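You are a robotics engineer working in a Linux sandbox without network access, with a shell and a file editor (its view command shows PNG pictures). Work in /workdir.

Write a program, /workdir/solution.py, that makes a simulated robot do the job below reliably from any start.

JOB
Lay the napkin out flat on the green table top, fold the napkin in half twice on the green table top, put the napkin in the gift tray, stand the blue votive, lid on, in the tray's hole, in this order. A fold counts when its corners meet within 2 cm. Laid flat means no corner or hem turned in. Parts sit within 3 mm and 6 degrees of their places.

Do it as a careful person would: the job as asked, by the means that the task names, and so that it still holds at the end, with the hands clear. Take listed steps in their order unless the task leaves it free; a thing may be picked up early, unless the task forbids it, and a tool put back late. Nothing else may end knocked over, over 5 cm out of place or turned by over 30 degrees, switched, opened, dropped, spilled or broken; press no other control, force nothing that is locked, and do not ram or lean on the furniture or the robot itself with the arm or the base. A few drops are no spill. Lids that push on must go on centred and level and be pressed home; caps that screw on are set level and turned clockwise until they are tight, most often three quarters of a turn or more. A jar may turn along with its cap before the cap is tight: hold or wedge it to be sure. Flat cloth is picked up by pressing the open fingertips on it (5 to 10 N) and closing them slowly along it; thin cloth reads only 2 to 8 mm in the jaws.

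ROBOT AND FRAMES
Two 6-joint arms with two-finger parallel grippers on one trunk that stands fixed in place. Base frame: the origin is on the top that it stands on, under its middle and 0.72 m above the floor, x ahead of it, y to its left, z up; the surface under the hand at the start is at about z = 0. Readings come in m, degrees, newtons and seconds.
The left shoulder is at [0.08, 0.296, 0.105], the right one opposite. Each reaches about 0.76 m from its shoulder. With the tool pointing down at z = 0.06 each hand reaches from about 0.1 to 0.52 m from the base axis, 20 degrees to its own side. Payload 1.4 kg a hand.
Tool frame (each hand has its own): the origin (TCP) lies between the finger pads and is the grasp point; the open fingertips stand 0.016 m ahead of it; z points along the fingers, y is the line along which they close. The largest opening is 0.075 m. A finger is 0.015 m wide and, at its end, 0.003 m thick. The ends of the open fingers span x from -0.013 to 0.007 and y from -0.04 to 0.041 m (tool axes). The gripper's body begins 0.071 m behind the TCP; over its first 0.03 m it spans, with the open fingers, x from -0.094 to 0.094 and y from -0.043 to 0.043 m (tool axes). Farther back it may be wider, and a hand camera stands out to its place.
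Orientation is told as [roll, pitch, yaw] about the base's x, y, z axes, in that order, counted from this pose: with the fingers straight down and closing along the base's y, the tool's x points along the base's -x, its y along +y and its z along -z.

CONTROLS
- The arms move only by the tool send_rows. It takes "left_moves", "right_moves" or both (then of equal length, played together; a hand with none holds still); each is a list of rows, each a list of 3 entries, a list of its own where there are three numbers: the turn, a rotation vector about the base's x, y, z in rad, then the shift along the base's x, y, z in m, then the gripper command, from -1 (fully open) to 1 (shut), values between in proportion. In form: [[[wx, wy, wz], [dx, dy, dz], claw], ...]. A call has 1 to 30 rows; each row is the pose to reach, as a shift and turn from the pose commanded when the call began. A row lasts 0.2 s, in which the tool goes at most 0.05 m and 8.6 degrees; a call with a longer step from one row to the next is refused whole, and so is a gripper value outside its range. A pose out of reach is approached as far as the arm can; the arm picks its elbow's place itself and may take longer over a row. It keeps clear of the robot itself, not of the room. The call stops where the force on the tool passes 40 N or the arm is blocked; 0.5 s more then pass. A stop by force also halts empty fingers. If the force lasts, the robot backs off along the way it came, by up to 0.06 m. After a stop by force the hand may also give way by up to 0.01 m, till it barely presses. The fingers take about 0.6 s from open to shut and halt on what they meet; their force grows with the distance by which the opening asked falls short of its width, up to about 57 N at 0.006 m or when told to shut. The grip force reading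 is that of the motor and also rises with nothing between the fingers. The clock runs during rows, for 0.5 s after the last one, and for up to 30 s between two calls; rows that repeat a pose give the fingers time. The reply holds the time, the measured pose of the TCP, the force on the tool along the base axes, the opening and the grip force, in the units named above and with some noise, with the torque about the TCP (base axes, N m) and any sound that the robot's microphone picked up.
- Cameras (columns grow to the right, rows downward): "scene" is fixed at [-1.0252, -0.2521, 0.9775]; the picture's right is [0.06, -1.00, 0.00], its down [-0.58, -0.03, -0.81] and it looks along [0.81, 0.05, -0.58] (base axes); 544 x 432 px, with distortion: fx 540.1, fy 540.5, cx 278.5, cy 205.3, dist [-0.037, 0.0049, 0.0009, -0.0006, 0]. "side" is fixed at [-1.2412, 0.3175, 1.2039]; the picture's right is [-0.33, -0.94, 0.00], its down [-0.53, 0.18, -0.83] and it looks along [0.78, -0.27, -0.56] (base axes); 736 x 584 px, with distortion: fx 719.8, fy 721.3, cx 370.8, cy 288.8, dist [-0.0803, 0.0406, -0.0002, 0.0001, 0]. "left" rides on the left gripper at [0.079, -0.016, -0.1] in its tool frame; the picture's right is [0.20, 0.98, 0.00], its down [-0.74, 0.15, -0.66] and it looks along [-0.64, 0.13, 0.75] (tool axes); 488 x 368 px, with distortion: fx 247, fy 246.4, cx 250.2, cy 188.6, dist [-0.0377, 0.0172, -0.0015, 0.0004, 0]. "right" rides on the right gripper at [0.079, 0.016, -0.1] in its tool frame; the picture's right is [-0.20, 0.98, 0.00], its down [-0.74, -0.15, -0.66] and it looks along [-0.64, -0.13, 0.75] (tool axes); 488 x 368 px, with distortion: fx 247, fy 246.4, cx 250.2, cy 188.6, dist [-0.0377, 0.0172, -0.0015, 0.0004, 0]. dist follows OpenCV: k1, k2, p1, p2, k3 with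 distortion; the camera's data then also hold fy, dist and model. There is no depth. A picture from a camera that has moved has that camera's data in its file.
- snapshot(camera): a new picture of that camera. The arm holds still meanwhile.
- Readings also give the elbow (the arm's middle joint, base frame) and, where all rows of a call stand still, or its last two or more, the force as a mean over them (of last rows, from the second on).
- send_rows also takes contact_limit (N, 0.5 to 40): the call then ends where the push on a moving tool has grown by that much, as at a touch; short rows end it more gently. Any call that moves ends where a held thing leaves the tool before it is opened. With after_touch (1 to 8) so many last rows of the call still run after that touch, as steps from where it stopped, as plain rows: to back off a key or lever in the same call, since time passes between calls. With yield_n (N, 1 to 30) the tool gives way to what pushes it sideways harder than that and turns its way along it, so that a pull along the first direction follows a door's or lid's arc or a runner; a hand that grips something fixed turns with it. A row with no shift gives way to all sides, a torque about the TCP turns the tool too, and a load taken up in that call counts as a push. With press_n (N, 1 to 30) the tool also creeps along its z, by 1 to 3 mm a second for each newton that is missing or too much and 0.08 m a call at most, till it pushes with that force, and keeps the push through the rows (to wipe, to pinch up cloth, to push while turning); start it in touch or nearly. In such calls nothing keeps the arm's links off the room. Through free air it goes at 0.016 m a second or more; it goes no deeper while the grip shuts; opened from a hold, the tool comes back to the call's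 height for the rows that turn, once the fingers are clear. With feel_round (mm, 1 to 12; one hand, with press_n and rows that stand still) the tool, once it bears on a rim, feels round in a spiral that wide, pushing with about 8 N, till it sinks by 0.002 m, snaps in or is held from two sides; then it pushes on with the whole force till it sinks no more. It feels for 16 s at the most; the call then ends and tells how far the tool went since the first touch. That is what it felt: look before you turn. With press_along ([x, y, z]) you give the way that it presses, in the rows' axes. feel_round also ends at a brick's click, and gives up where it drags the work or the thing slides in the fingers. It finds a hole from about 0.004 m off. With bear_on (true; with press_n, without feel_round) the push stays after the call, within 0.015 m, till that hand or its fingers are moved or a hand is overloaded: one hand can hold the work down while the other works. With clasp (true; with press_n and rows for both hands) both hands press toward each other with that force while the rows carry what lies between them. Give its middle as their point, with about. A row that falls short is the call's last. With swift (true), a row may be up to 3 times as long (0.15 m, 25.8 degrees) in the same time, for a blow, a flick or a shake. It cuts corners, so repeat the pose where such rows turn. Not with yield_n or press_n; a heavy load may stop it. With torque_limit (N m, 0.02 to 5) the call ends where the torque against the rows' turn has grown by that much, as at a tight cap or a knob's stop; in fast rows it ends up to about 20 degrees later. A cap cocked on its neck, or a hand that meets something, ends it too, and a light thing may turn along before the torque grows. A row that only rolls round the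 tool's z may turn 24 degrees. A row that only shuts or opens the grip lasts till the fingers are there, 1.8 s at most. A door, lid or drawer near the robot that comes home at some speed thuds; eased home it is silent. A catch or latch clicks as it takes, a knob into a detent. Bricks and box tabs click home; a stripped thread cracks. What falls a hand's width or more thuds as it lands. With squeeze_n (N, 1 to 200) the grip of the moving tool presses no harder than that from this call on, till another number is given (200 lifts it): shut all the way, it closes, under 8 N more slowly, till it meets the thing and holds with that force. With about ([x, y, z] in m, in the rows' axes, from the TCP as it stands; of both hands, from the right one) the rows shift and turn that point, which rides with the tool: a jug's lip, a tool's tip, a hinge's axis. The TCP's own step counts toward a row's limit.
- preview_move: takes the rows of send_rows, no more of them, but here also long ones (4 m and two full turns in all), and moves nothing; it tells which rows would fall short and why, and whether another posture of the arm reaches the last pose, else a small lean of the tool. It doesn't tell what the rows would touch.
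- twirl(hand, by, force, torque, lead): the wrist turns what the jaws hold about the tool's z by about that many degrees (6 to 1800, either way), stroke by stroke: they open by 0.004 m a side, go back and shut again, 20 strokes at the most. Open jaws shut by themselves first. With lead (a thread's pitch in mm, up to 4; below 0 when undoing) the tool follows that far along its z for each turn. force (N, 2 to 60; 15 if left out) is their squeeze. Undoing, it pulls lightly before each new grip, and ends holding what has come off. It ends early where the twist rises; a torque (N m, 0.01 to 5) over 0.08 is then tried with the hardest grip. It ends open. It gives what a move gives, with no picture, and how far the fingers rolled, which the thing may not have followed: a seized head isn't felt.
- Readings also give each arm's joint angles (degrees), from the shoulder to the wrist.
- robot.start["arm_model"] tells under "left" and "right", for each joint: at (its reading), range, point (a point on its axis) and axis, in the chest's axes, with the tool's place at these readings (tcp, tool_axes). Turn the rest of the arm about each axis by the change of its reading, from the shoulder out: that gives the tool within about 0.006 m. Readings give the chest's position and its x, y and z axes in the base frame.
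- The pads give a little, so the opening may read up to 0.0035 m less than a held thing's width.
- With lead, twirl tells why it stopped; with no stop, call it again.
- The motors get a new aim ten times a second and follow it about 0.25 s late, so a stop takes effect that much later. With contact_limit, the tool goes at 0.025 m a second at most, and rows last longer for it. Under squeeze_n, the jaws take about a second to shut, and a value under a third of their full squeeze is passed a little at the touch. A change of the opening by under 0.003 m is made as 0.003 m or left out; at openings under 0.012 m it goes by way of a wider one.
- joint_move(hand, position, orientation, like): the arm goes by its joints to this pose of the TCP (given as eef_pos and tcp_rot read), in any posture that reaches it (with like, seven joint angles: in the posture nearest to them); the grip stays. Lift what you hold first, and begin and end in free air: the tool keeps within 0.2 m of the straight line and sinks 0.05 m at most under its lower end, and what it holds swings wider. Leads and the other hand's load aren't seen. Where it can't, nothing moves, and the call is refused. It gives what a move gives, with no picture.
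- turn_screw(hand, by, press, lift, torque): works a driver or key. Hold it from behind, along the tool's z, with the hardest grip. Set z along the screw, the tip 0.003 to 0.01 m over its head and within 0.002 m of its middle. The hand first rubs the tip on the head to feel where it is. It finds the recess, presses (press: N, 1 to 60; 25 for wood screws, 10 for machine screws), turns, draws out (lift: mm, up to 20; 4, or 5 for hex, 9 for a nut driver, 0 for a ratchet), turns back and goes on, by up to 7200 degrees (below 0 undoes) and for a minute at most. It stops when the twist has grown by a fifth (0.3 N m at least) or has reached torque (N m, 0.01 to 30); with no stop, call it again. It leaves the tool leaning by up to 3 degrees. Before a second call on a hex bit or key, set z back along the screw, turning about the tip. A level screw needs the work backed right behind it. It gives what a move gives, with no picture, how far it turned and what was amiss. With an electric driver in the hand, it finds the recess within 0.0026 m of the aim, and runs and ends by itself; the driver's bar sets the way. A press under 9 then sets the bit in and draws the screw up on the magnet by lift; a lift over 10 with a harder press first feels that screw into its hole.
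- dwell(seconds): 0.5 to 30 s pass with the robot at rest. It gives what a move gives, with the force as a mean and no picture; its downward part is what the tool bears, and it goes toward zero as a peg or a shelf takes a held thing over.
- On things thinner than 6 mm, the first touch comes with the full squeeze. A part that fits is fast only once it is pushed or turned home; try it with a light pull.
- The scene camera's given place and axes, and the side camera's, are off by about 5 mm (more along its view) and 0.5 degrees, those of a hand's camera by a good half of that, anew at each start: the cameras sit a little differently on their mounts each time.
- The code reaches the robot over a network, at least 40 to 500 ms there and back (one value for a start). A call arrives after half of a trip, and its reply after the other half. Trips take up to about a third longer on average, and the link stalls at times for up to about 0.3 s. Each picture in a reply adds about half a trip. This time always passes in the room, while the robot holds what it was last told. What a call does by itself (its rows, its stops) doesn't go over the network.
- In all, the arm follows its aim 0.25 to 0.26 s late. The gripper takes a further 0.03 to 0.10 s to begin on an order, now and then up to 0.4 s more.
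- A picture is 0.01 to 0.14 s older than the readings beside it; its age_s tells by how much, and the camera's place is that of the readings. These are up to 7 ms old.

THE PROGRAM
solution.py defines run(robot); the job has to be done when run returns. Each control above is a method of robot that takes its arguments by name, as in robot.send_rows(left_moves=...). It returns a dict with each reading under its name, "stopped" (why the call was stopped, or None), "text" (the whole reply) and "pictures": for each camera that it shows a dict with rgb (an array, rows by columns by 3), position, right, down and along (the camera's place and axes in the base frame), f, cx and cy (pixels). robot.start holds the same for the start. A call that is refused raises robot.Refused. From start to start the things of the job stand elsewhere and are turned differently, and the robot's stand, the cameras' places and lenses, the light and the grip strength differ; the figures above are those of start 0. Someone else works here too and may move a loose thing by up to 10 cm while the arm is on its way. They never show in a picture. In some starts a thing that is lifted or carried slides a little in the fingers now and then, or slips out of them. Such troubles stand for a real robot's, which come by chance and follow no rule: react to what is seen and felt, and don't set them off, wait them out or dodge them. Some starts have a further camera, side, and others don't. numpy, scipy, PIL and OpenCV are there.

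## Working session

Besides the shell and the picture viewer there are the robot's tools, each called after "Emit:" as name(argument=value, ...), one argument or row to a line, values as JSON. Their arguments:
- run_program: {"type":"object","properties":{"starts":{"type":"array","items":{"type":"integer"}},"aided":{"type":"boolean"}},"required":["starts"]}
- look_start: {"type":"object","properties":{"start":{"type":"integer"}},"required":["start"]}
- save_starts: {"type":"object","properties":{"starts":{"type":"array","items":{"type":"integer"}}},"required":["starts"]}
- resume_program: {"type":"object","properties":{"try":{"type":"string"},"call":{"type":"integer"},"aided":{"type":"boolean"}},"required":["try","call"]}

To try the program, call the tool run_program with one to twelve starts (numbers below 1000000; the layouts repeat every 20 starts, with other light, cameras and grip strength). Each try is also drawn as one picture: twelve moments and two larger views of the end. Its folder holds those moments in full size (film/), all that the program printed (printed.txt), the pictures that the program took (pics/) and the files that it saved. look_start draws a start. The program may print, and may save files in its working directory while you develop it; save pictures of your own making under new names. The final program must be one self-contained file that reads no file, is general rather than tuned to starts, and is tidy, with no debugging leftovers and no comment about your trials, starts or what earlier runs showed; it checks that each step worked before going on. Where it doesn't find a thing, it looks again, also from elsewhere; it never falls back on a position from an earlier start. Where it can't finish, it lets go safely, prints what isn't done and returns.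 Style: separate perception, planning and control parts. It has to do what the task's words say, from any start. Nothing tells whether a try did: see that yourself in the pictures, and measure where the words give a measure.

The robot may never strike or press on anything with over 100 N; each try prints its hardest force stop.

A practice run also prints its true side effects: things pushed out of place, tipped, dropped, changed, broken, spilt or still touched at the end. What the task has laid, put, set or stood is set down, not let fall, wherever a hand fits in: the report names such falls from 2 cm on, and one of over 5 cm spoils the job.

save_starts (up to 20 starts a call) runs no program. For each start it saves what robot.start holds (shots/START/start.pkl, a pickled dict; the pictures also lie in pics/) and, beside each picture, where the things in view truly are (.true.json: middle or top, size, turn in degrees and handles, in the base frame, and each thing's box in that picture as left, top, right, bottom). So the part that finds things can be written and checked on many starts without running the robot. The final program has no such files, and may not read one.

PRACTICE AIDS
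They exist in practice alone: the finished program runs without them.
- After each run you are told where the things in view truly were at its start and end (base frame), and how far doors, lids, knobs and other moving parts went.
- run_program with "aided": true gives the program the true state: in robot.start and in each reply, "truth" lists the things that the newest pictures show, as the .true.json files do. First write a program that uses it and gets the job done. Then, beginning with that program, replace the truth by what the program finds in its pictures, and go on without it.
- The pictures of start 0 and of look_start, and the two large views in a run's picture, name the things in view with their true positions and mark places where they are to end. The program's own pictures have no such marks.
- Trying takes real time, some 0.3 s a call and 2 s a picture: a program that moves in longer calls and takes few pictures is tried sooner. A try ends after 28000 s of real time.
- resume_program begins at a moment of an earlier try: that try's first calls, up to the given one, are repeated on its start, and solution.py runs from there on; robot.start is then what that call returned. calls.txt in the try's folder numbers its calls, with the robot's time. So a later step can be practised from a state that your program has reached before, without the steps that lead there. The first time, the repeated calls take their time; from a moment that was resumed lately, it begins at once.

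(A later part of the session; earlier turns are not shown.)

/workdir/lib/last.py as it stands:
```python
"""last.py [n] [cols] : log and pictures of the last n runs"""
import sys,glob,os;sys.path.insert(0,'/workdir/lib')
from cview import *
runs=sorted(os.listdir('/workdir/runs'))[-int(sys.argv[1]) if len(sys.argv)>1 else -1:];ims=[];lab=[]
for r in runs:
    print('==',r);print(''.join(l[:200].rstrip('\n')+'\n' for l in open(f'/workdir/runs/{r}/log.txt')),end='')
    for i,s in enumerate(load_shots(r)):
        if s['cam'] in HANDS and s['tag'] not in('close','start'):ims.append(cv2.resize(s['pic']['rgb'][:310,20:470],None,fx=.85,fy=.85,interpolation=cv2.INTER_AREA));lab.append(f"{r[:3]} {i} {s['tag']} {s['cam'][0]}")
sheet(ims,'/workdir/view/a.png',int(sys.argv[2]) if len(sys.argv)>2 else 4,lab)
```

```bash
cd /workdir && python lib/last.py 1 3; cat runs/020_start4/calls.txt | tail -30
```

```text
== 020_start4
down left 238.1 aim [0.075 0.119 0.006] tip [0.077 0.121 0.006] F [-0.4, -0.3, 1.0] open 0.0376 0.0 
down right 238.1 aim [ 0.079 -0.125  0.006] tip [ 0.078 -0.126  0.006] F [-0.4, -1.1, 0.1] open 0.036 0.1 
pinched left 241.4 aim [0.074 0.109 0.003] tip [0.074 0.109 0.003] F [0.8, -0.2, 11.4] open 0.0016 54.0 
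pinched right 241.4 aim [ 0.075 -0.115  0.005] tip [ 0.075 -0.115  0.005] F [1.5, -2.1, 9.0] open 0.005 6.2 
stretch left 246.0 aim [0.244 0.102 0.328] tip [0.244 0.102 0.328] F [-0.6, 1.0, -1.7] open 0.0016 54.2 stopped in row 2 (left hand): the force on the tool changed by as much
stopped in row 2 (le right 246.0 aim [ 0.242 -0.1    0.33 ] tip [ 0.242 -0.1    0.33 ] F [-1.1, -0.2, -1.8] open 0.0016 54.0 stopped in row 2 (left hand): the force on the tool changed by as much
gap 0.2080603965641863 0.19783078544350252
TRUTH hang 248.6 0.12 [[378, -84, 306], [374, 115, 302], [410, 162, 71], [397, -141, 60]]
TRUTH laid 253.3 0.84 [[60, -115, 1], [58, 117, 1], [333, 164, 1], [363, -142, 4]]
TRUTH A 262.4 0.92 [[58, -154, 3], [53, 157, 1], [333, 164, 1], [363, -141, 4]] [305. 311. 280. 306.]
down left 279.0 aim [0.079 0.141 0.006] tip [0.079 0.146 0.005] F [-0.1, 0.2, 0.4] open 0.0364 0.1 
down right 279.0 aim [ 0.083 -0.137  0.006] tip [ 0.084 -0.145  0.006] F [0.5, 0.6, 3.8] open 0.0346 0.5 
pinched left 282.4 aim [0.091 0.142 0.004] tip [0.091 0.142 0.004] F [-2.6, 0.6, 8.0] open 0.0016 54.3 
pinched right 282.4 aim [ 0.097 -0.142  0.005] tip [ 0.097 -0.142  0.005] F [-1.3, 0.5, 5.4] open 0.0 41.4 
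stretch left 286.6 aim [0.243 0.129 0.296] tip [0.243 0.129 0.296] F [1.0, 0.2, -0.9] open 0.0016 54.1 stopped in row 2 (right hand): the force on the tool changed by as muc
stopped in row 2 (ri right 286.6 aim [ 0.242 -0.127  0.297] tip [ 0.242 -0.127  0.297] F [-0.1, -0.3, -1.8] open 0.0 41.8 stopped in row 2 (right hand): the force on the tool changed by as muc
gap 0.2626116754838295 0.25139404145729527
TRUTH laid 291.7 0.44 [[347, 183, 2], [86, 132, 1], [279, 218, 3], [327, -14, 4]]
   travel: {'left': array([ 0.955,  0.163,  1.612,  1.421,  1.569, -0.786]), 'right': array([ 0.392, -0.656,  1.825,  1.451,  1.347,  1.862])} fell short
TRUTH B 304.0 0.45 [[348, 183, 2], [75, 120, 1], [280, 219, 4], [327, -14, 4]] [198. 280. 228. 238.]
93 221.1 s send_rows
94 226.5 s send_rows
95 227.0 s snapshot
96 229.5 s send_rows
97 230.0 s snapshot
98 236.0 s send_rows
99 238.1 s send_rows
100 241.4 s send_rows
101 244.5 s send_rows
102 246.0 s send_rows
103 248.6 s send_rows
104 249.0 s snapshot
105 253.3 s send_rows
106 253.7 s snapshot
107 258.1 s send_rows
108 262.4 s send_rows
109 262.9 s snapshot
110 263.7 s snapshot
111 271.0 s send_rows
112 276.5 s send_rows
113 279.0 s send_rows
114 282.4 s send_rows
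115 285.2 s send_rows
116 286.6 s send_rows
117 291.7 s send_rows
118 292.2 s snapshot
119 296.5 s send_rows
120 304.0 s send_rows
121 304.4 s snapshot
122 305.2 s snapshot
```

```bash
cd /workdir && cat src/d_camera.py src/e_viewplan.py src/f_colour.py src/g_calib.py src/h_eyes.py
```

```text
class View:
    """A picture with its camera's place, axes (rows: right, down, along) and lens."""

    def __init__(self, picture):
        self.rgb = picture["rgb"]
        self.place = np.array(picture["position"], float)
        u, _, vt = np.linalg.svd(np.array([picture["right"], picture["down"], picture["along"]], float))
        self.axes = u @ vt
        self.lens = np.array([[picture["f"], 0, picture["cx"]],
                              [0, picture.get("fy", picture["f"]), picture["cy"]], [0, 0, 1.0]])
        self.dist = np.array(picture.get("dist", np.zeros(5)), float)
        self.size = np.array(self.rgb.shape[1::-1])
        self.free = np.ones(self.rgb.shape[:2], bool)    # pixels that no part of the robot covers

    def pixels(self, local):
        """Pixels of points given in the camera's axes; far outside the picture for those out of view."""
        depth = np.maximum(local[..., 2], 1e-4)
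        x, y = local[..., 0] / depth, local[..., 1] / depth
        r2 = np.minimum(x * x + y * y, 2.5)
        k1, k2, p1, p2, k3 = self.dist
        grow = 1 + r2 * (k1 + r2 * (k2 + r2 * k3))
        xc, yc = np.clip(x, -2, 2), np.clip(y, -2, 2)
        u = x * grow + 2 * p1 * xc * yc + p2 * (r2 + 2 * xc * xc)
        v = y * grow + p1 * (r2 + 2 * yc * yc) + 2 * p2 * xc * yc
        return np.clip(np.stack([u, v], -1) * self.lens[[0, 1], [0, 1]] + self.lens[:2, 2], -4000, 4000)

    def project(self, points):
        return self.pixels((np.asarray(points, float) - self.place) @ self.axes.T)

    def rays(self, pixels):
        flat = cv2.undistortPoints(np.asarray(pixels, float).reshape(-1, 1, 2), self.lens, self.dist)[:, 0]
        return np.c_[flat, np.ones(len(flat))] @ self.axes

    def on_level(self, pixels, z=0.0):
        rays = self.rays(pixels)
        return self.place + rays * ((z - self.place[2]) / np.minimum(rays[:, 2], -1e-3))[:, None]

    def shows(self, pixels, border=2):
        inside = np.all((pixels >= border) & (pixels <= self.size - 1 - border), axis=-1)
        index = np.clip(np.rint(pixels).astype(int), 0, self.size - 1)
        return inside & self.free[index[..., 1], index[..., 0]]

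    def cover_balls(self, centres, radii):
        covered = np.zeros(self.free.shape, np.uint8)
        ring = np.array([heading(a) for a in np.linspace(0, 2 * np.pi, 12, endpoint=False)])
        for centre, radius in zip(centres, radii):
            local = self.axes @ (centre - self.place)
            if local[2] > 0.03:
                across = unit(np.cross(local, [0.0, 1.0, 0.0]))
                outline = local + 1.1 * radius * ring @ np.array([across, unit(np.cross(local, across))])
                cv2.fillConvexPoly(covered, cv2.convexHull(self.pixels(outline).astype(np.int32)), 1)
        self.free &= covered == 0


class HandCamera:
    """Where a hand's camera sits on the tool, and what the gripper hides from it."""

    def __init__(self, view, tool_position, tool_axes_read):
        self.model = view
        self.place = tool_axes_read.T @ (view.place - tool_position)
        self.axes = view.axes @ tool_axes_read
        self.error = np.zeros(6)       # shift and turn of the mount, from calibration

    def mount(self, error=None):
        error = self.error if error is None else error
        return self.place + error[:3], self.axes @ turn(error[3:]).T

    def tool_pixels(self, points, error=None):
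        place, axes = self.mount(error)
        return self.model.pixels((np.asarray(points, float) - place) @ axes.T)

    def free_pixels(self, opening, margin=7):
        covered = np.zeros(self.model.free.shape, np.uint8)
        parts = [np.array([[x, y, z] for x in (0.008, -0.09) for y in (-0.052, 0.052) for z in (-0.066, -0.09)])]
        for side in (-1, 1):
            finger = np.array([[0.005, 0.0, 0.018], [0.005, 0.002, 0.018], [-0.010, 0.0, 0.016],
                               [0.005, 0.028, -0.052], [0.005, 0.0, -0.066], [0.005, 0.028, -0.066],
                               [-0.05, 0.0, -0.06], [-0.05, 0.03, -0.06]])
            parts.append((finger + [0, opening / 2, 0]) * [1, side, 1])
        for part in parts:
            cv2.fillConvexPoly(covered, cv2.convexHull(self.tool_pixels(part).astype(np.int32)), 1)
        return cv2.dilate(covered, np.ones((2 * margin + 1, 2 * margin + 1), np.uint8)) == 0
def disc_points(centre, radius, z=0.0):
    ring = [np.asarray(centre[:2]) + r * heading(a) for r, n in ((radius, 12), (radius / 2, 6))
            for a in np.linspace(0, 2 * np.pi, n, endpoint=False)]
    return np.array([at_height(p, z) for p in ring + [centre]])


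def best_lookout(arm, camera, targets, q_now, neighbour, lowest=0.10, sharp=900.0):
    """Joint angles from which the hand's camera sees most of `targets`, large and from above.
    `neighbour` holds the other arm's balls, which may also block the sight;
    `sharp` is the resolution in pixels a metre beyond which nothing is gained."""
    chain, view = arm.chain, camera.model
    free = camera.free_pixels(FULL_OPENING, margin=9).astype(np.uint8)
    free[[0, -1]], free[:, [0, -1]] = 0, 0
    room = cv2.distanceTransform(free, cv2.DIST_L2, 3) - cv2.distanceTransform(1 - free, cv2.DIST_L2, 3)
    mount_place, mount_axes = camera.mount()

    def worth(q):
        position, axes = chain.pose(q)
        position = position + arm.base
        place = position + axes @ mount_place
        sight = targets - place[:, None]
        pixels = view.pixels(sight @ axes @ mount_axes.T)
        index = np.clip(np.rint(pixels).astype(int), 0, view.size - 1)
        inside = room[index[..., 1], index[..., 0]] - np.abs(pixels - index).sum(-1)
        distance = np.linalg.norm(sight, axis=2)
        steep = np.clip(-sight[..., 2] / distance, 0, 1)
        quality = np.minimum(view.lens[0, 0] * steep / distance / sharp, 1.0) ** 0.6 * steep
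        reach = np.einsum("nbk,ntk->nbt", neighbour - place[:, None], sight / distance[..., None])
        aside = np.sum((neighbour - place[:, None]) ** 2, -1)[..., None] - reach ** 2
        blocked = np.any((aside < chain.ball_radius[:, None] ** 2) & (reach > 0) & (reach < distance[:, None]), axis=1)
        value = np.mean(quality * ~blocked * np.clip(inside / 14, 0, 1) + 0.001 * np.minimum(inside, 0).clip(-200), 1)
        low = np.minimum((position + axes @ TIP)[:, 2] - 0.04 * np.abs(axes[:, 2, 1]), place[:, 2] - 0.03)
        tight = np.maximum.reduce([0.015 - arm.clearance(q, neighbour), lowest - low,
                                   0.1 * (axes[:, 2, 2] + 0.45), np.zeros(len(q))])
        return value - 20 * tight - 0.02 * np.abs(q - q_now).max(1)

    random = np.random.default_rng(0)
    low, high = arm.limits()
    low, high = low + 0.03, high - 0.03
    middle = arm.guess(targets.mean(0)) + np.radians([0, -10, -15, 0, 0, 0])
    pool = np.clip(middle + random.normal(size=(2500, 6)) * np.radians([30, 25, 25, 20, 25, 70]), low, high)
    for spread in (14, 9, 6, 4, 2.5, 1.5):
        best = pool[np.argsort(-worth(pool))[:16]]
        scatter = random.normal(size=(480, 6)) * np.radians(spread) * [0.7, 0.7, 0.7, 1, 1, 2]
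        pool = np.vstack([best, np.clip(np.repeat(best, 30, 0) + scatter, low, high)])
    return pool[np.argmax(worth(pool))]
class Colours:
    """A picture's colours, told by how they differ from the table's, which takes out the camera's cast."""

    def __init__(self, view, tint=None):
        smooth = cv2.GaussianBlur(view.rgb.astype(np.float32), (0, 0), 0.9)
        log = np.log(smooth + 6.0)
        chroma = np.dstack([log[..., 0] - log[..., 1], log[..., 2] - log[..., 1]])
        self.light, self.brightest = smooth[..., 1], smooth.max(2)
        sample = chroma[view.free & (self.light > 45) & (self.brightest < 245)][::7]
        self.tint = self._table_tint(sample, tint)
        self.red, self.blue = np.moveaxis(chroma - self.tint, 2, 0)
        self.off_table = np.hypot(self.red, 0.6 * self.blue)
        self.table = (cv2.GaussianBlur(self.off_table, (0, 0), 0.8) < 0.085) & (self.light > 25)

    @staticmethod
    def _table_tint(sample, expected):
        """The greenest of the frequent colours, near the expected one where that is given."""
        counts, a, b = np.histogram2d(*sample.T, bins=60, range=[[-0.7, 0.2]] * 2)
        cells = np.dstack(np.meshgrid(a[:-1], b[:-1], indexing="ij")) + 0.0075
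        counts = ndimage.gaussian_filter(counts, 1.2)
        peaks = (counts == ndimage.maximum_filter(counts, 5)) & (counts > max(0.06 * counts.max(), 8))
        if expected is not None:
            peaks &= np.linalg.norm(cells - expected, axis=2) < 0.11
            if not peaks.any():
                return expected
        tint = cells[peaks][np.argmin(cells[peaks] @ [1.0, 0.5])]
        for _ in range(3):
            tint = sample[np.linalg.norm(sample - tint, axis=1) < 0.05].mean(0)
        return tint.astype(np.float32)


def sample_at(image, pixels):
    return ndimage.map_coordinates(image, np.moveaxis(pixels, -1, 0)[::-1], order=1, mode="nearest")


def largest_part(mask):
    labels, count = ndimage.label(mask)
    return labels == 1 + np.argmax(np.bincount(labels.ravel(), minlength=2)[1:]) if count else mask


def half_way(profiles, steps):
    """Where each profile crosses the level half way between its two ends."""
    first, last = profiles[:, :3].mean(1, keepdims=True), profiles[:, -3:].mean(1, keepdims=True)
    share = np.clip(((profiles - first) / (last - first + 1e-9) - 0.5) * 2.5 + 0.5, 0, 1)
    return steps[-1] + (steps[1] - steps[0]) * (0.5 - share.sum(1))


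def table_borders(view, colours):
    """Straight pieces of the table's outline, as pairs of rays in the camera's axes and a length
    in pixels. Seen from above, the table lies to the left of each."""
    mask = cv2.morphologyEx(colours.table.astype(np.uint8), cv2.MORPH_OPEN, np.ones((5, 5), np.uint8))
    usable = ndimage.binary_erosion(view.free, iterations=5)
    steps, found = np.arange(-5, 5.1, 0.5), []
    for contour in cv2.findContours(mask, cv2.RETR_EXTERNAL, cv2.CHAIN_APPROX_NONE)[0]:
        if len(contour) < 120:
            continue
        pixels = contour[:, 0].astype(float)
        flat = (view.rays(pixels) @ view.axes.T)[:, :2] * view.lens[0, 0]
        vertices = cv2.approxPolyDP(flat.astype(np.float32), 3.0, True)[:, 0]
        index = np.sort([np.argmin(np.abs(flat - v).sum(1)) for v in vertices])
        for a, b in zip(index, np.r_[index[1:], index[0] + len(pixels)]):
            piece = pixels[np.arange(a + 4, b - 3) % len(pixels)]
            piece = piece[usable[piece[:, 1].astype(int), piece[:, 0].astype(int)]]
            if len(piece) < 35:
                continue
            along = unit(piece[-1] - piece[0])
            outward = np.array([-along[1], along[0]])
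            profiles = sample_at(colours.off_table, piece[:, None] + steps[:, None] * outward)
            points = (view.rays(piece + half_way(profiles, steps)[:, None] * outward) @ view.axes.T)[:, :2]
            line = cv2.fitLine(points.astype(np.float32) * view.lens[0, 0], cv2.DIST_L1, 0, 0.01, 0.01)[:, 0]
            direction, middle = line[:2] * np.sign(line[:2] @ along), line[2:] / view.lens[0, 0]
            aside = (points - middle) @ [-direction[1], direction[0]] * view.lens[0, 0]
            if np.median(np.abs(aside)) < 0.5:
                ends = middle + np.percentile((points - middle) @ direction, [12, 88])[:, None] * direction
                found.append((np.c_[ends, np.ones(2)], len(piece)))
    return found


def table_extent(view, colours):
    """Lowest and highest x and y of the table top, as far as the picture shows it."""
    xs, ys = np.arange(-0.4, 1.0, 0.005), np.arange(-1.5, 1.5, 0.005)
    pixels = view.project(np.dstack(np.meshgrid(xs, ys, [0.0], indexing="ij")))
    green = (sample_at(colours.table.astype(np.float32), pixels) > 0.5) & view.shows(pixels)
    extent = []
    for values, cover in ((xs, green.sum(1)), (ys, green.sum(0))):
        inside = cover > 0.2 * cover.max()
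        inside &= largest_part(ndimage.binary_dilation(inside, iterations=30 if values is ys else 2))
        extent += [values[inside].min(), values[inside].max()]
    return np.array(extent)


def fingertip_pixel(colours, expected, pointing):
    """The end of a finger that is seen against the table, near where it is expected."""
    along, across = np.meshgrid(np.arange(-22, 14, 0.5), np.arange(-16, 16.1, 0.5), indexing="ij")
    pixels = expected + along[..., None] * pointing + across[..., None] * [-pointing[1], pointing[0]]
    behind = sample_at(colours.table.astype(np.float32), pixels) > 0.5
    if behind[along > 8].mean() < 0.97 or behind[np.abs(across) > 14].mean() < 0.6:
        return None
    light = sample_at(colours.light, pixels)
    level = np.median(light[behind])
    finger_level = np.percentile(light[along < -14], 15)
    if finger_level > 0.75 * level:
        return None
    finger = largest_part(light < (level + finger_level) / 2)
    end = along[finger].max()
    return pixels[finger & (along > end - 2.5)].mean(0) if -12 < end < 10 else None
class Calibration:
    """Finds each arm's joint offsets, the shift of its base and its camera's mount from the table's
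    edges and the fingertips in its pictures. The edges' places and each picture's play are found too."""

    ARM_SPREAD = np.r_[np.radians([0.4, 0.5, 0.5, 3.0, 3.0, 3.0]), [0.02] * 3, [0.003] * 3, np.radians([0.35] * 3)]
    PLAY_SPREAD = np.radians([0.06, 0.06, 0.08, 0.2, 0.2, 0.2])
    HOME, HOME_SPREAD = np.array([0.3, 0.24, 0.115]), np.array([0.003, 0.003, 0.0015])   # where readings are truest
    SEEN_TIP = np.array([0.0055, 0.0015, 0.016])     # the finger's corner that its camera sees, jaws shut
    OUTWARD = np.array([[-1.0, 0, 0], [1.0, 0, 0], [0, -1.0, 0], [0, 1.0, 0]])
    KEPT = 14

    def __init__(self, arms, cameras, extent):
        self.arms, self.cameras = arms, cameras
        self.rough_extent, self.extent = extent.copy(), extent.copy()
        self.sightings = []
        self.tips = {h: {-1: [], 1: []} for h in HANDS}
        self.home = {h: a.reach(self.HOME * [1, np.sign(a.chain.foot[1]), 1], TOOL_DOWN[None])[0][0] for h, a in arms.items()}

    def unknowns(self, hand):
        return np.r_[self.arms[hand].offset, self.arms[hand].base, self.cameras[hand].error]

    def camera_pose(self, hand, q_read, x=None):
        """Place and axes of a hand's camera for the unknowns x; both arguments may be stacks."""
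        camera, x = self.cameras[hand], self.unknowns(hand) if x is None else x
        position, axes = self.arms[hand].chain.pose(q_read + x[..., :6])
        place = position + x[..., 6:9] + (axes @ (camera.place + x[..., 9:12])[..., None])[..., 0]
        return place, camera.axes @ np.swapaxes(axes @ turn(x[..., 12:15]), -1, -2)

    def joints_of(self, hand, q_read, view):
        """The joint readings at the moment of a picture, from the camera's place that comes with it."""
        def errors(q):
            place, axes = self.camera_pose(hand, q, np.zeros(15))
            return np.c_[(place - view.place) / 0.001, turn_vector(view.axes.T @ axes) / 0.0007, (q - q_read) / 0.003]
        error, slope = self._linearise(errors, q_read)
        return q_read - np.linalg.lstsq(slope, error, rcond=None)[0]

    def add_picture(self, hand, q_read, opening, view, colours):
        """Takes in a picture, and gives the view its camera's true place and axes."""
        for side in (-1, 1):
            corner = (self.SEEN_TIP + [0, opening / 2, 0]) * [1, side, 1]
            expected, root = self.cameras[hand].tool_pixels([corner, corner + [-0.003, 0.007 * side, -0.026]], np.zeros(6))
            pixel = fingertip_pixel(colours, expected, unit(expected - root)) if opening > 0.07 else None
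            if pixel is not None:
                self.tips[hand][side].append(np.r_[corner, pixel])
        sighting = dict(hand=hand, q=q_read, borders=table_borders(view, colours), play=np.zeros(6))
        if sighting["borders"]:
            own = [s for s in self.sightings if s["hand"] == hand]
            if len(own) >= self.KEPT:
                weakest = min(own, key=lambda s: s["weight"])
                self.sightings = [s for s in self.sightings if s is not weakest]
            self.sightings.append(sighting)
            self.fit()
        view.place, view.axes = self.camera_pose(hand, q_read + sighting["play"])

    def _match(self, sighting, gate):
        """The borders of a picture that lie along an edge of the table: rays, edge numbers, weights."""
        hand = sighting["hand"]
        place, axes = self.camera_pose(hand, sighting["q"] + sighting["play"])
        matched = []
        for rays, length in sighting["borders"]:
            sight = rays @ axes
            if np.any(sight[:, 2] > -0.25 * np.linalg.norm(sight, axis=1)):
                continue
            ends = place - sight * (place[2] / sight[:, 2:])
            outward = self.OUTWARD @ unit(np.cross(ends[1] - ends[0], UP))
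            edge = int(np.argmax(outward))
            aside = abs(ends[:, edge // 2].mean() - self.extent[edge])
            if outward[edge] > 0.97 and aside < gate * (0.5 + 1.5 * np.linalg.norm(ends.mean(0) - place)):
                matched += [(ray, edge, min(length / 100, 1.0) ** 0.5 / 0.6) for ray in rays]
        sighting["weight"] = sum(m[2] for m in matched)
        return [np.array(column) for column in zip(*matched)]

    def _edge_errors(self, hand, q, x, rays, edges):
        """Pixels by which the rays miss their edges; rows of x hold an arm's unknowns and the extent."""
        place, axes = self.camera_pose(hand, q, x)
        across = np.abs(self.OUTWARD[edges])
        to_edge = across * x[:, 15 + edges, None] - place[:, None]
        normal = np.cross(to_edge, np.cross(across, UP)) @ np.swapaxes(axes, 1, 2)
        return np.sum(normal * rays, -1) / np.linalg.norm(normal[..., :2], axis=-1) * self.cameras[hand].model.lens[0, 0]

    def _arm_errors(self, hand, x):
        """What is known of one arm alone, in standard deviations."""
        chain, home = self.arms[hand].chain, self.home[hand]
        errors = [x / self.ARM_SPREAD, (chain.pose(home + x[:, :6])[0] + x[:, 6:9] - chain.pose(home)[0]) / self.HOME_SPREAD]
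        for seen in filter(None, self.tips[hand].values()):
            seen = np.median(seen, axis=0)
            errors.append(np.array([self.cameras[hand].tool_pixels(seen[:3], row[9:]) - seen[3:] for row in x]) / 0.8)
        return np.hstack(errors)

    @staticmethod
    def _linearise(function, x):
        values = function(x + np.vstack([np.zeros(len(x)), 1e-5 * np.eye(len(x))]))
        return values[0], (values[1:] - values[0]).T / 1e-5

    def fit(self):
        size = 34 + 6 * len(self.sightings)
        own, edges = {h: np.arange(15) + 15 * i for i, h in enumerate(HANDS)}, np.arange(30, 34)
        for gate, softness in ((0.06, 12.0), (0.06, 6.0), (0.03, 3.0), (0.02, 1.5), (0.02, 1.5)):
            blocks = [(edges, (self.extent - self.rough_extent) / 0.02, np.eye(4) / 0.02)]
            for hand, columns in own.items():
                blocks.append((columns, *self._linearise(lambda x: self._arm_errors(hand, x), self.unknowns(hand))))
            for i, sighting in enumerate(self.sightings):
                hand, play = sighting["hand"], 34 + 6 * i + np.arange(6)
                spread = self.PLAY_SPREAD * np.hypot(1, np.linalg.norm(sighting["play"] / self.PLAY_SPREAD) / 2.5)
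                blocks.append((play, sighting["play"] / spread, np.diag(1 / spread)))
                matched, q = self._match(sighting, gate), sighting["q"] + sighting["play"]
                if matched:
                    error, slope = self._linearise(lambda x: self._edge_errors(hand, q, x, *matched[:2]),
                                                   np.r_[self.unknowns(hand), self.extent])
                    weight = matched[2] / np.hypot(1, error / softness)
                    blocks.append((np.r_[own[hand], edges, play], error * weight, np.c_[slope, slope[:, :6]] * weight[:, None]))
            normal, gradient = np.zeros((size, size)), np.zeros(size)
            for columns, error, slope in blocks:
                normal[np.ix_(columns, columns)] += slope.T @ slope
                gradient[columns] += slope.T @ error
            step = -np.linalg.solve(normal, gradient)
            for hand, columns in own.items():
                arm, camera = self.arms[hand], self.cameras[hand]
                arm.offset, arm.base, camera.error = np.split(self.unknowns(hand) + step[columns], [6, 9])
            self.extent += step[edges]
            for sighting, change in zip(self.sightings, step[34:].reshape(-1, 6)):
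                sighting["play"] += change
class Eyes:
    """Takes pictures and hands them on with true camera poses, colours and the robot masked out."""

    def __init__(self, motion, start):
        self.motion = motion
        self.tints = {}
        self.scene = self._prepare("scene", start["pictures"]["scene"])
        extent = table_extent(self.scene, self.scene.colours)
        self.room = Room(extent[1] - 0.02, [arm.chain.foot for arm in motion.arms.values()])
        self.cameras = {}
        for hand, arm in motion.arms.items():
            arm.room = self.room
            self.cameras[hand] = HandCamera(View(start["pictures"][hand]), *arm.chain.pose(motion.read_joints(hand)))
        self.calibration = Calibration(motion.arms, self.cameras, extent)
        for hand in HANDS:
            self._prepare(hand, start["pictures"][hand])

    def _prepare(self, camera, picture):
        view, motion = View(picture), self.motion
        if camera in HANDS:
            opening = float(motion.reading(camera, "opening"))
            view.free = self.cameras[camera].free_pixels(opening)
        view.colours = Colours(view, self.tints.get(camera, self.tints.get("scene")))
        self.tints[camera] = view.colours.tint
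        if camera in HANDS:
            q = self.calibration.joints_of(camera, motion.read_joints(camera), view)
            self.calibration.add_picture(camera, q, opening, view, view.colours)
            if len(self.calibration.sightings) > 2:
                self.room.table_back = self.calibration.extent[1]
        for hand, arm in motion.arms.items():
            seen = arm.chain.ball_link < (3 if hand == camera else 6)
            view.cover_balls(arm.balls(motion.joints(hand))[seen], arm.chain.ball_radius[seen])
        return view

    def picture(self, camera):
        return self._prepare(camera, self.motion.robot.snapshot(camera=camera)["pictures"][camera])

    def look(self, targets, **wishes):
        """Takes each hand to where it sees its targets well, and returns their views."""
        motion = self.motion
        postures = {h: motion.aimed_joints(h) for h in HANDS}
        for hand, points in targets.items():
            neighbour = motion.arms[OTHER[hand]].balls(postures[OTHER[hand]])
            postures[hand] = best_lookout(motion.arms[hand], self.cameras[hand], points, motion.joints(hand), neighbour, **wishes)
        motion.travel({h: postures[h] for h in targets}, FULL_OPENING)
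        return [self.picture(h) for h in targets]

    def open_table(self, points, eye):
        """Which points lie on the table, and are not hidden from `eye` by the mast or the arms' feet."""
        x, y = points[..., 0], points[..., 1]
        x0, x1, y0, y1 = self.calibration.extent
        free = (x > x0 + 0.005) & (x < x1 - 0.005) & (y > y0 + 0.005) & (y < y1 - 0.005)
        for arm in self.motion.arms.values():
            free &= (np.abs(x - arm.chain.foot[0]) > 0.039) | (np.abs(y - arm.chain.foot[1]) > 0.104)
        for z in (0.0, 0.02, 0.04):
            shadow = eye[:2] * z / (z - eye[2])
            free &= np.hypot(x - shadow[0], y - shadow[1]) > (Room.MAST_FOOT_RADIUS + 0.003) * eye[2] / (eye[2] - z)
        return free
```

View /workdir/view/a.png

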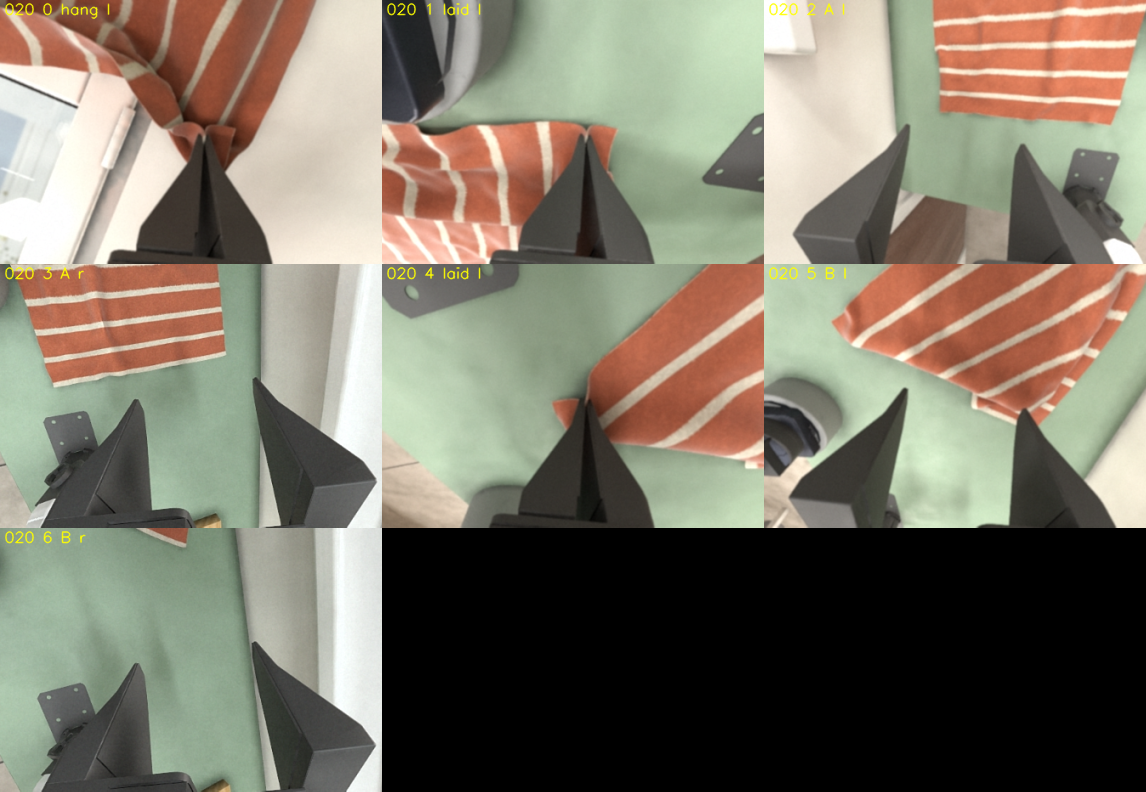

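```bash
cd /workdir && cat src/i_cloth.py src/j_grip.py
```

```text
SIDE = 0.312                             # the napkin
STRIPE_PERIOD, STRIPE_WIDTH = 0.039, 0.0097


class TopView:
    """A picture laid onto a level plane, one cell a millimetre; x runs along the columns."""

    CELL = 0.001

    def __init__(self, view, centre, reach, z=0.001):
        self.view, self.z = view, z
        self.origin = np.asarray(centre[:2], float) - reach
        steps = np.arange(0, 2 * reach, self.CELL)
        self.points = np.dstack(np.meshgrid(steps + self.origin[0], steps + self.origin[1], [z]))
        self.pixels = view.project(self.points).astype(np.float32)
        self.seen = view.shows(self.pixels)
        self.red, self.blue, self.light = (self.layer(x) for x in (view.colours.red, view.colours.blue, view.colours.light))

    def layer(self, image):
        return cv2.remap(image, self.pixels, None, cv2.INTER_LINEAR)

    def at(self, layer, xy):
        return sample_at(layer.astype(np.float32, copy=False), (np.asarray(xy) - self.origin) / self.CELL)

    def outline(self, mask):
        """The mask's outer contours, anticlockwise, with points a millimetre apart."""
        loops = []
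        for contour in cv2.findContours(mask.astype(np.uint8), cv2.RETR_EXTERNAL, cv2.CHAIN_APPROX_NONE)[0]:
            if len(contour) > 40:
                points = ndimage.gaussian_filter1d(contour[::-1, 0] * self.CELL + self.origin, 1.2, axis=0, mode="wrap")
                arc = np.r_[0, np.cumsum(np.linalg.norm(np.diff(points, axis=0), axis=1))]
                even = np.arange(0, arc[-1], self.CELL)
                loops.append(np.c_[np.interp(even, arc, points[:, 0]), np.interp(even, arc, points[:, 1])])
        return loops


class Corner:
    """A pointed place of the cloth's outline. `sides` are the directions of its two edges, the
    cloth lying to the left of the first; `score` tells how much it looks like a corner of the napkin."""

    def __init__(self, point, sides, score, hem, hemmed_side, eye):
        self.point, self.sides, self.score = point, sides, score
        self.hem, self.hemmed_side = hem, hemmed_side     # white hem or not; the side that the stripes run along
        self.eye = eye

    @property
    def inward(self):
        return unit(self.sides.sum(0))


class ClothView(TopView):
    """The napkin in one picture."""

    def __init__(self, view, centre, reach, open_table, z=0.001):
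        super().__init__(view, centre, reach, z)
        self.seen &= open_table(self.points, view.place)
        self._mend_clipping()
        orange = (self.red > 0.5) & (self.blue > -0.45 * self.red) & self.seen
        orange = cv2.morphologyEx(orange.astype(np.uint8), cv2.MORPH_OPEN, np.ones((3, 3), np.uint8))
        near = cv2.distanceTransform(1 - orange, cv2.DIST_L2, 3) < 0.016 / self.CELL
        self.cloth = ndimage.binary_opening((self.red > 0.135) & near & self.seen, iterations=2)
        self.table = self.seen & (self.red < 0.135)
        self.area = self.cloth.sum() * self.CELL ** 2

    def _mend_clipping(self):
        """Where the picture clips, white stripes lose their hue, and glare on the table looks like them."""
        level = self.layer(self.view.colours.brightest)
        disc = cv2.getStructuringElement(cv2.MORPH_ELLIPSE, (17, 17))
        glare = cv2.morphologyEx(((level > 226) & (self.red < 0.3)).astype(np.uint8), cv2.MORPH_OPEN, disc)
        glare = ndimage.binary_dilation(glare, iterations=6) & (self.red < 0.3)
        self.red = np.where(glare, 0.0, np.maximum(self.red, 0.25 * np.clip((level - 226) / 20, 0, 1))).astype(np.float32)

    def edge_line(self, points):
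        """A point and the direction of the line through a piece of outline, and how far the piece strays from it."""
        along = unit(points[-1] - points[0])
        outward, steps = np.array([along[1], -along[0]]), np.arange(-0.005, 0.0041, 0.0005)
        points = points + half_way(self.at(self.red, points[:, None] + steps[:, None] * outward), steps)[:, None] * outward
        middle = points.mean(0)
        direction = np.linalg.svd(points - middle, full_matrices=False)[2][0]
        direction *= np.sign(direction @ along)
        return middle, direction, float(np.std((points - middle) @ [-direction[1], direction[0]]))

    def corners(self):
        found = []
        for loop in self.outline(self.cloth):
            ahead, behind = np.roll(loop, -11, 0) - loop, np.roll(loop, 11, 0) - loop
            angle = (np.arctan2(behind[:, 1], behind[:, 0]) - np.arctan2(ahead[:, 1], ahead[:, 0])) % (2 * np.pi)
            for i in np.nonzero((angle == ndimage.minimum_filter1d(angle, 21, mode="wrap")) & (angle < np.radians(135)))[0]:
                around = np.roll(loop, 30 - i, 0)[:61]
                outside = loop[i] + 0.006 * np.array([heading(a) for a in np.linspace(0, 6.28, 12)])
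                if len(around) == 61 and self.at(self.seen, outside).min() > 0.5:
                    found.append(self._judge(around))
        return sorted(found, key=lambda c: -c.score)

    def _judge(self, around):
        """The corner at the middle of 61 points of outline."""
        (a, first, stray_a), (b, second, stray_b) = self.edge_line(around[35:50]), self.edge_line(around[11:26])
        sides, apex = np.array([first, -second]), around[30]
        angle = (bearing(sides[1]) - bearing(sides[0])) % (2 * np.pi)
        point = apex
        if np.radians(50) < angle < np.radians(140):
            point = a + first * np.linalg.solve(np.c_[first, second], b - a)[0]
        blunt = max((apex - point) @ unit(sides.sum(0)) - 0.003, 0.0)
        if blunt > 0.003:
            point = apex
        steps = np.arange(0.003, 0.046, 0.0015)
        u, v = np.meshgrid(steps, steps, indexing="ij")
        patch = point + u[..., None] * sides[0] + v[..., None] * sides[1]
        red = self.at(self.red, patch)
        whiteness = np.clip((np.percentile(red, 75) * 0.93 - red) / 0.36, 0, 1)
        weight = np.exp(-(u * u + v * v) / (2 * 0.02 ** 2)) * self.at(self.seen, patch)
        missing = np.average(red < 0.135, weights=weight + 1e-9)
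        fits = []
        for hemmed_side, depth in enumerate((v, u)):
            for hem in (True, False):
                phase = wrap((depth if hem else -depth) - STRIPE_WIDTH / 2, STRIPE_PERIOD)
                phase = np.where(hem | (depth > STRIPE_WIDTH), phase, 1.0)
                white = np.clip((STRIPE_WIDTH / 2 - np.abs(phase)) / 0.004 + 0.5, 0, 1)
                fits.append((np.average(np.abs(white - whiteness), weights=weight + 1e-9), hem, hemmed_side))
        misfit, hem, hemmed_side = min(fits)
        faults = np.array([(angle - np.pi / 2) / np.radians(14), blunt / 0.002, max(stray_a, stray_b) / 0.0009,
                           misfit / 0.2, missing / 0.2])
        corner = Corner(point, sides, float(1 / (1 + 0.25 * faults @ faults) ** 2), hem, hemmed_side, self.view.place)
        corner.faults = faults
        return corner


class ClothMap:
    """The napkin as several pictures show it together."""

    def __init__(self, centre, reach, open_table):
        self.centre, self.reach, self.open_table = centre, reach, open_table
        self.views = []

    def add(self, view):
        latest = ClothView(view, self.centre, self.reach, self.open_table)
        self.views.append(latest)
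        self.table = np.any([v.table for v in self.views], axis=0)
        self.cloth = np.any([v.cloth for v in self.views], axis=0) & ~self.table
        if self.cloth.any():
            self.cloth &= largest_part(ndimage.binary_dilation(self.cloth, iterations=25))
        self.points = latest.points[self.cloth]
        self.area = self.cloth.sum() * latest.CELL ** 2

    def unseen_rim(self):
        """Points next to the cloth that no picture has shown yet."""
        grid = self.views[0]
        rim = ndimage.binary_dilation(self.cloth, iterations=10) & ~np.any([v.seen for v in self.views], axis=0)
        points = grid.points[rim]
        return points[self.open_table(points, np.array([0.2, 0.0, 1.0]))]

    def corners(self):
        """All pictures' corners, best first, each only once."""
        kept = []
        for corner in sorted((c for v in self.views for c in v.corners()), key=lambda c: -c.score):
            if all(np.linalg.norm(corner.point - k.point) > 0.014 for k in kept):
                kept.append(corner)
        return kept

    def edge_from(self, corner, side):
        """The outline from a corner on, along one of its sides, for as long as it leads away from it."""
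        loops = self.views[0].outline(self.cloth)
        if not loops:
            return np.zeros((0, 2))
        loop = min(loops, key=lambda points: np.linalg.norm(points - corner.point, axis=1).min())[::1 - 2 * side]
        points = np.roll(loop, -np.argmin(np.linalg.norm(loop - corner.point, axis=1)), 0)[:340]
        distance = np.linalg.norm(points - corner.point, axis=1)
        astray = np.nonzero((np.maximum.accumulate(distance) > distance + 0.006)
                            | (distance < 0.8 * np.arange(len(points)) * TopView.CELL - 0.012))[0]
        return points[:astray[0]] if len(astray) else points

    def rectangle(self):
        """The smallest rectangle round the cloth: its corners, anticlockwise, and the share that the cloth fills."""
        box = cv2.boxPoints(cv2.minAreaRect(self.points[:, :2].astype(np.float32) * 1000)).astype(float) / 1000
        box = box[np.argsort([bearing(p - box.mean(0)) for p in box])]
        return box, self.area / np.prod(np.linalg.norm(box[1:3] - box[:2], axis=1) + TopView.CELL)
YAWS = np.radians(np.arange(0, 360, 15))


def turned(vectors, angle):
    return vectors @ turn(UP * angle)[:2, :2].T


class Hold:
    """A place to pinch the cloth: the point where two edges meet, and the edges' inward normals.
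    `line` is the direction in which the cloth will be pulled taut from there."""

    OPENING = 0.036

    def __init__(self, point, inward, line, margin=0.010, corner=None):
        self.point, self.inward, self.line, self.margin, self.corner = np.array(point[:2]), inward, line, margin, corner
        self.normals = np.array([heading(inward - np.pi / 4), heading(inward + np.pi / 4)])

    @classmethod
    def at_corner(cls, corner, line):
        return cls(corner.point, bearing(corner.inward), line, corner=corner)

    def moved(self, point, angle):
        return Hold(point, self.inward + angle, self.line + angle, self.margin)

    def gather(self, yaw):
        """How the hand moves while it shuts, so that neither finger pulls at the rest of the cloth."""
        closing = np.stack([-np.sin(yaw), np.cos(yaw)], -1)
        return self.OPENING / 2 * np.abs(closing @ self.normals.T) @ self.normals

    def open_place(self, yaw):
        return self.point + self.margin * self.normals.sum(0) + self.gather(yaw)

    def shut_place(self, yaw):
        return self.open_place(yaw) + self.gather(yaw)


class Grips:
    """The postures in which a hand has both fingertips on the table at a hold, cheapest first."""

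    LEANS = np.radians([0, 8, -8, 16, -16, 24, -24, 31, -31, 38, -38, 45, -45])

    def __init__(self, arm, hold, yaws, neighbour=None):
        index, leans = (x.ravel() for x in np.meshgrid(np.arange(len(yaws)), self.LEANS))
        axes = turn(yaws[index, None] * UP) @ TOOL_DOWN @ turn(leans[:, None] * [0.0, 1.0, 0.0])
        q, reached = arm.reach(np.c_[hold.open_place(yaws[index]), np.full(len(index), 0.004)], axes)
        clearance = arm.clearance(q, neighbour)
        costs = (leans / np.radians(35)) ** 2 + 0.3 * (q[:, 5] / np.radians(100)) ** 4 + 20 * np.maximum(0.01 - clearance, 0)
        order = [i for i in np.argsort(costs) if reached[i] and clearance[i] > 0]
        self.q, self.axes, self.index, self.costs = q[order], axes[order], index[order], costs[order]

    def by_yaw(self, count):
        """For each yaw, the least cost and the grip that has it."""
        costs, choice = np.full(count, np.inf), np.zeros(count, int)
        costs[self.index[::-1]], choice[self.index[::-1]] = self.costs[::-1], np.arange(len(self.q))[::-1]
        return costs, choice


def paired_grips(arms, grips, count):
    """For each two yaws (left, right): the least cost of grips that leave room between the arms, and these grips."""
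    left, right = grips["left"], grips["right"]
    costs, choice = np.full((count, count), np.inf), np.zeros((count, count, 2), int)
    if len(left.q) and len(right.q):
        radii, a, b = arms["left"].chain.ball_radius, arms["left"].balls(left.q), arms["right"].balls(right.q)
        apart = cdist(a.reshape(-1, 3), b.reshape(-1, 3)).reshape(len(a), len(radii), len(b), len(radii))
        room = (apart - radii[:, None, None] - radii).min((1, 3)) - Arm.NEIGHBOUR_MARGIN
        total = np.where(room > 0.004, left.costs[:, None] + right.costs + 15 * np.maximum(0.025 - room, 0), np.inf)
        i, j = np.unravel_index(np.argsort(-total, axis=None), total.shape)
        costs[left.index[i], right.index[j]], choice[left.index[i], right.index[j]] = total[i, j], np.c_[i, j]
    return costs, choice


class Carry:
    """Grips that take the cloth at `holds` and lay it down at `goals`, each hand turning with it.
    `cost` is infinite if there are none."""

    TWIST_COST = 0.25        # for a hand that turns one step more or less than the cloth

    def __init__(self, arms, holds, goals):
        self.holds, self.goals, count = holds, goals, len(YAWS)
        turns = {h: goals[h].inward - holds[h].inward for h in holds}
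        take = {h: Grips(arms[h], holds[h], YAWS) for h in holds}
        lay = {h: Grips(arms[h], goals[h], YAWS + turns[h]) for h in holds}
        if len(holds) == 2:
            (take_costs, take_choice), (lay_costs, lay_choice) = (paired_grips(arms, g, count) for g in (take, lay))
            hands = HANDS
        else:
            hands = tuple(holds)
            (take_costs, take_choice), (lay_costs, lay_choice) = (g[hands[0]].by_yaw(count) for g in (take, lay))
        for axis, hand in enumerate(hands):
            start, end = arms[hand].facing(holds[hand].point), arms[hand].facing(goals[hand].point)
            wound_up = np.abs(wrap(YAWS - start) + turns[hand] + start - end) > np.radians(170)
            np.moveaxis(take_costs, axis, 0)[wound_up] = np.inf
        twists = list(itertools.product((0, -1, 1, -2, 2), repeat=len(hands)))
        totals = np.array([take_costs + np.roll(lay_costs, np.negative(t), range(len(hands))) + self.TWIST_COST * np.dot(t, t)
                           for t in twists])
        twist, *first = np.unravel_index(np.argmin(totals), totals.shape)
        self.cost = float(totals.min())
        if np.isfinite(self.cost):
            last = (np.array(first) + twists[twist]) % count
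            self.take = {h: take[h].q[i] for h, i in zip(hands, np.atleast_1d(take_choice[tuple(first)]))}
            self.lay = {h: lay[h].axes[i] for h, i in zip(hands, np.atleast_1d(lay_choice[tuple(last)]))}
```

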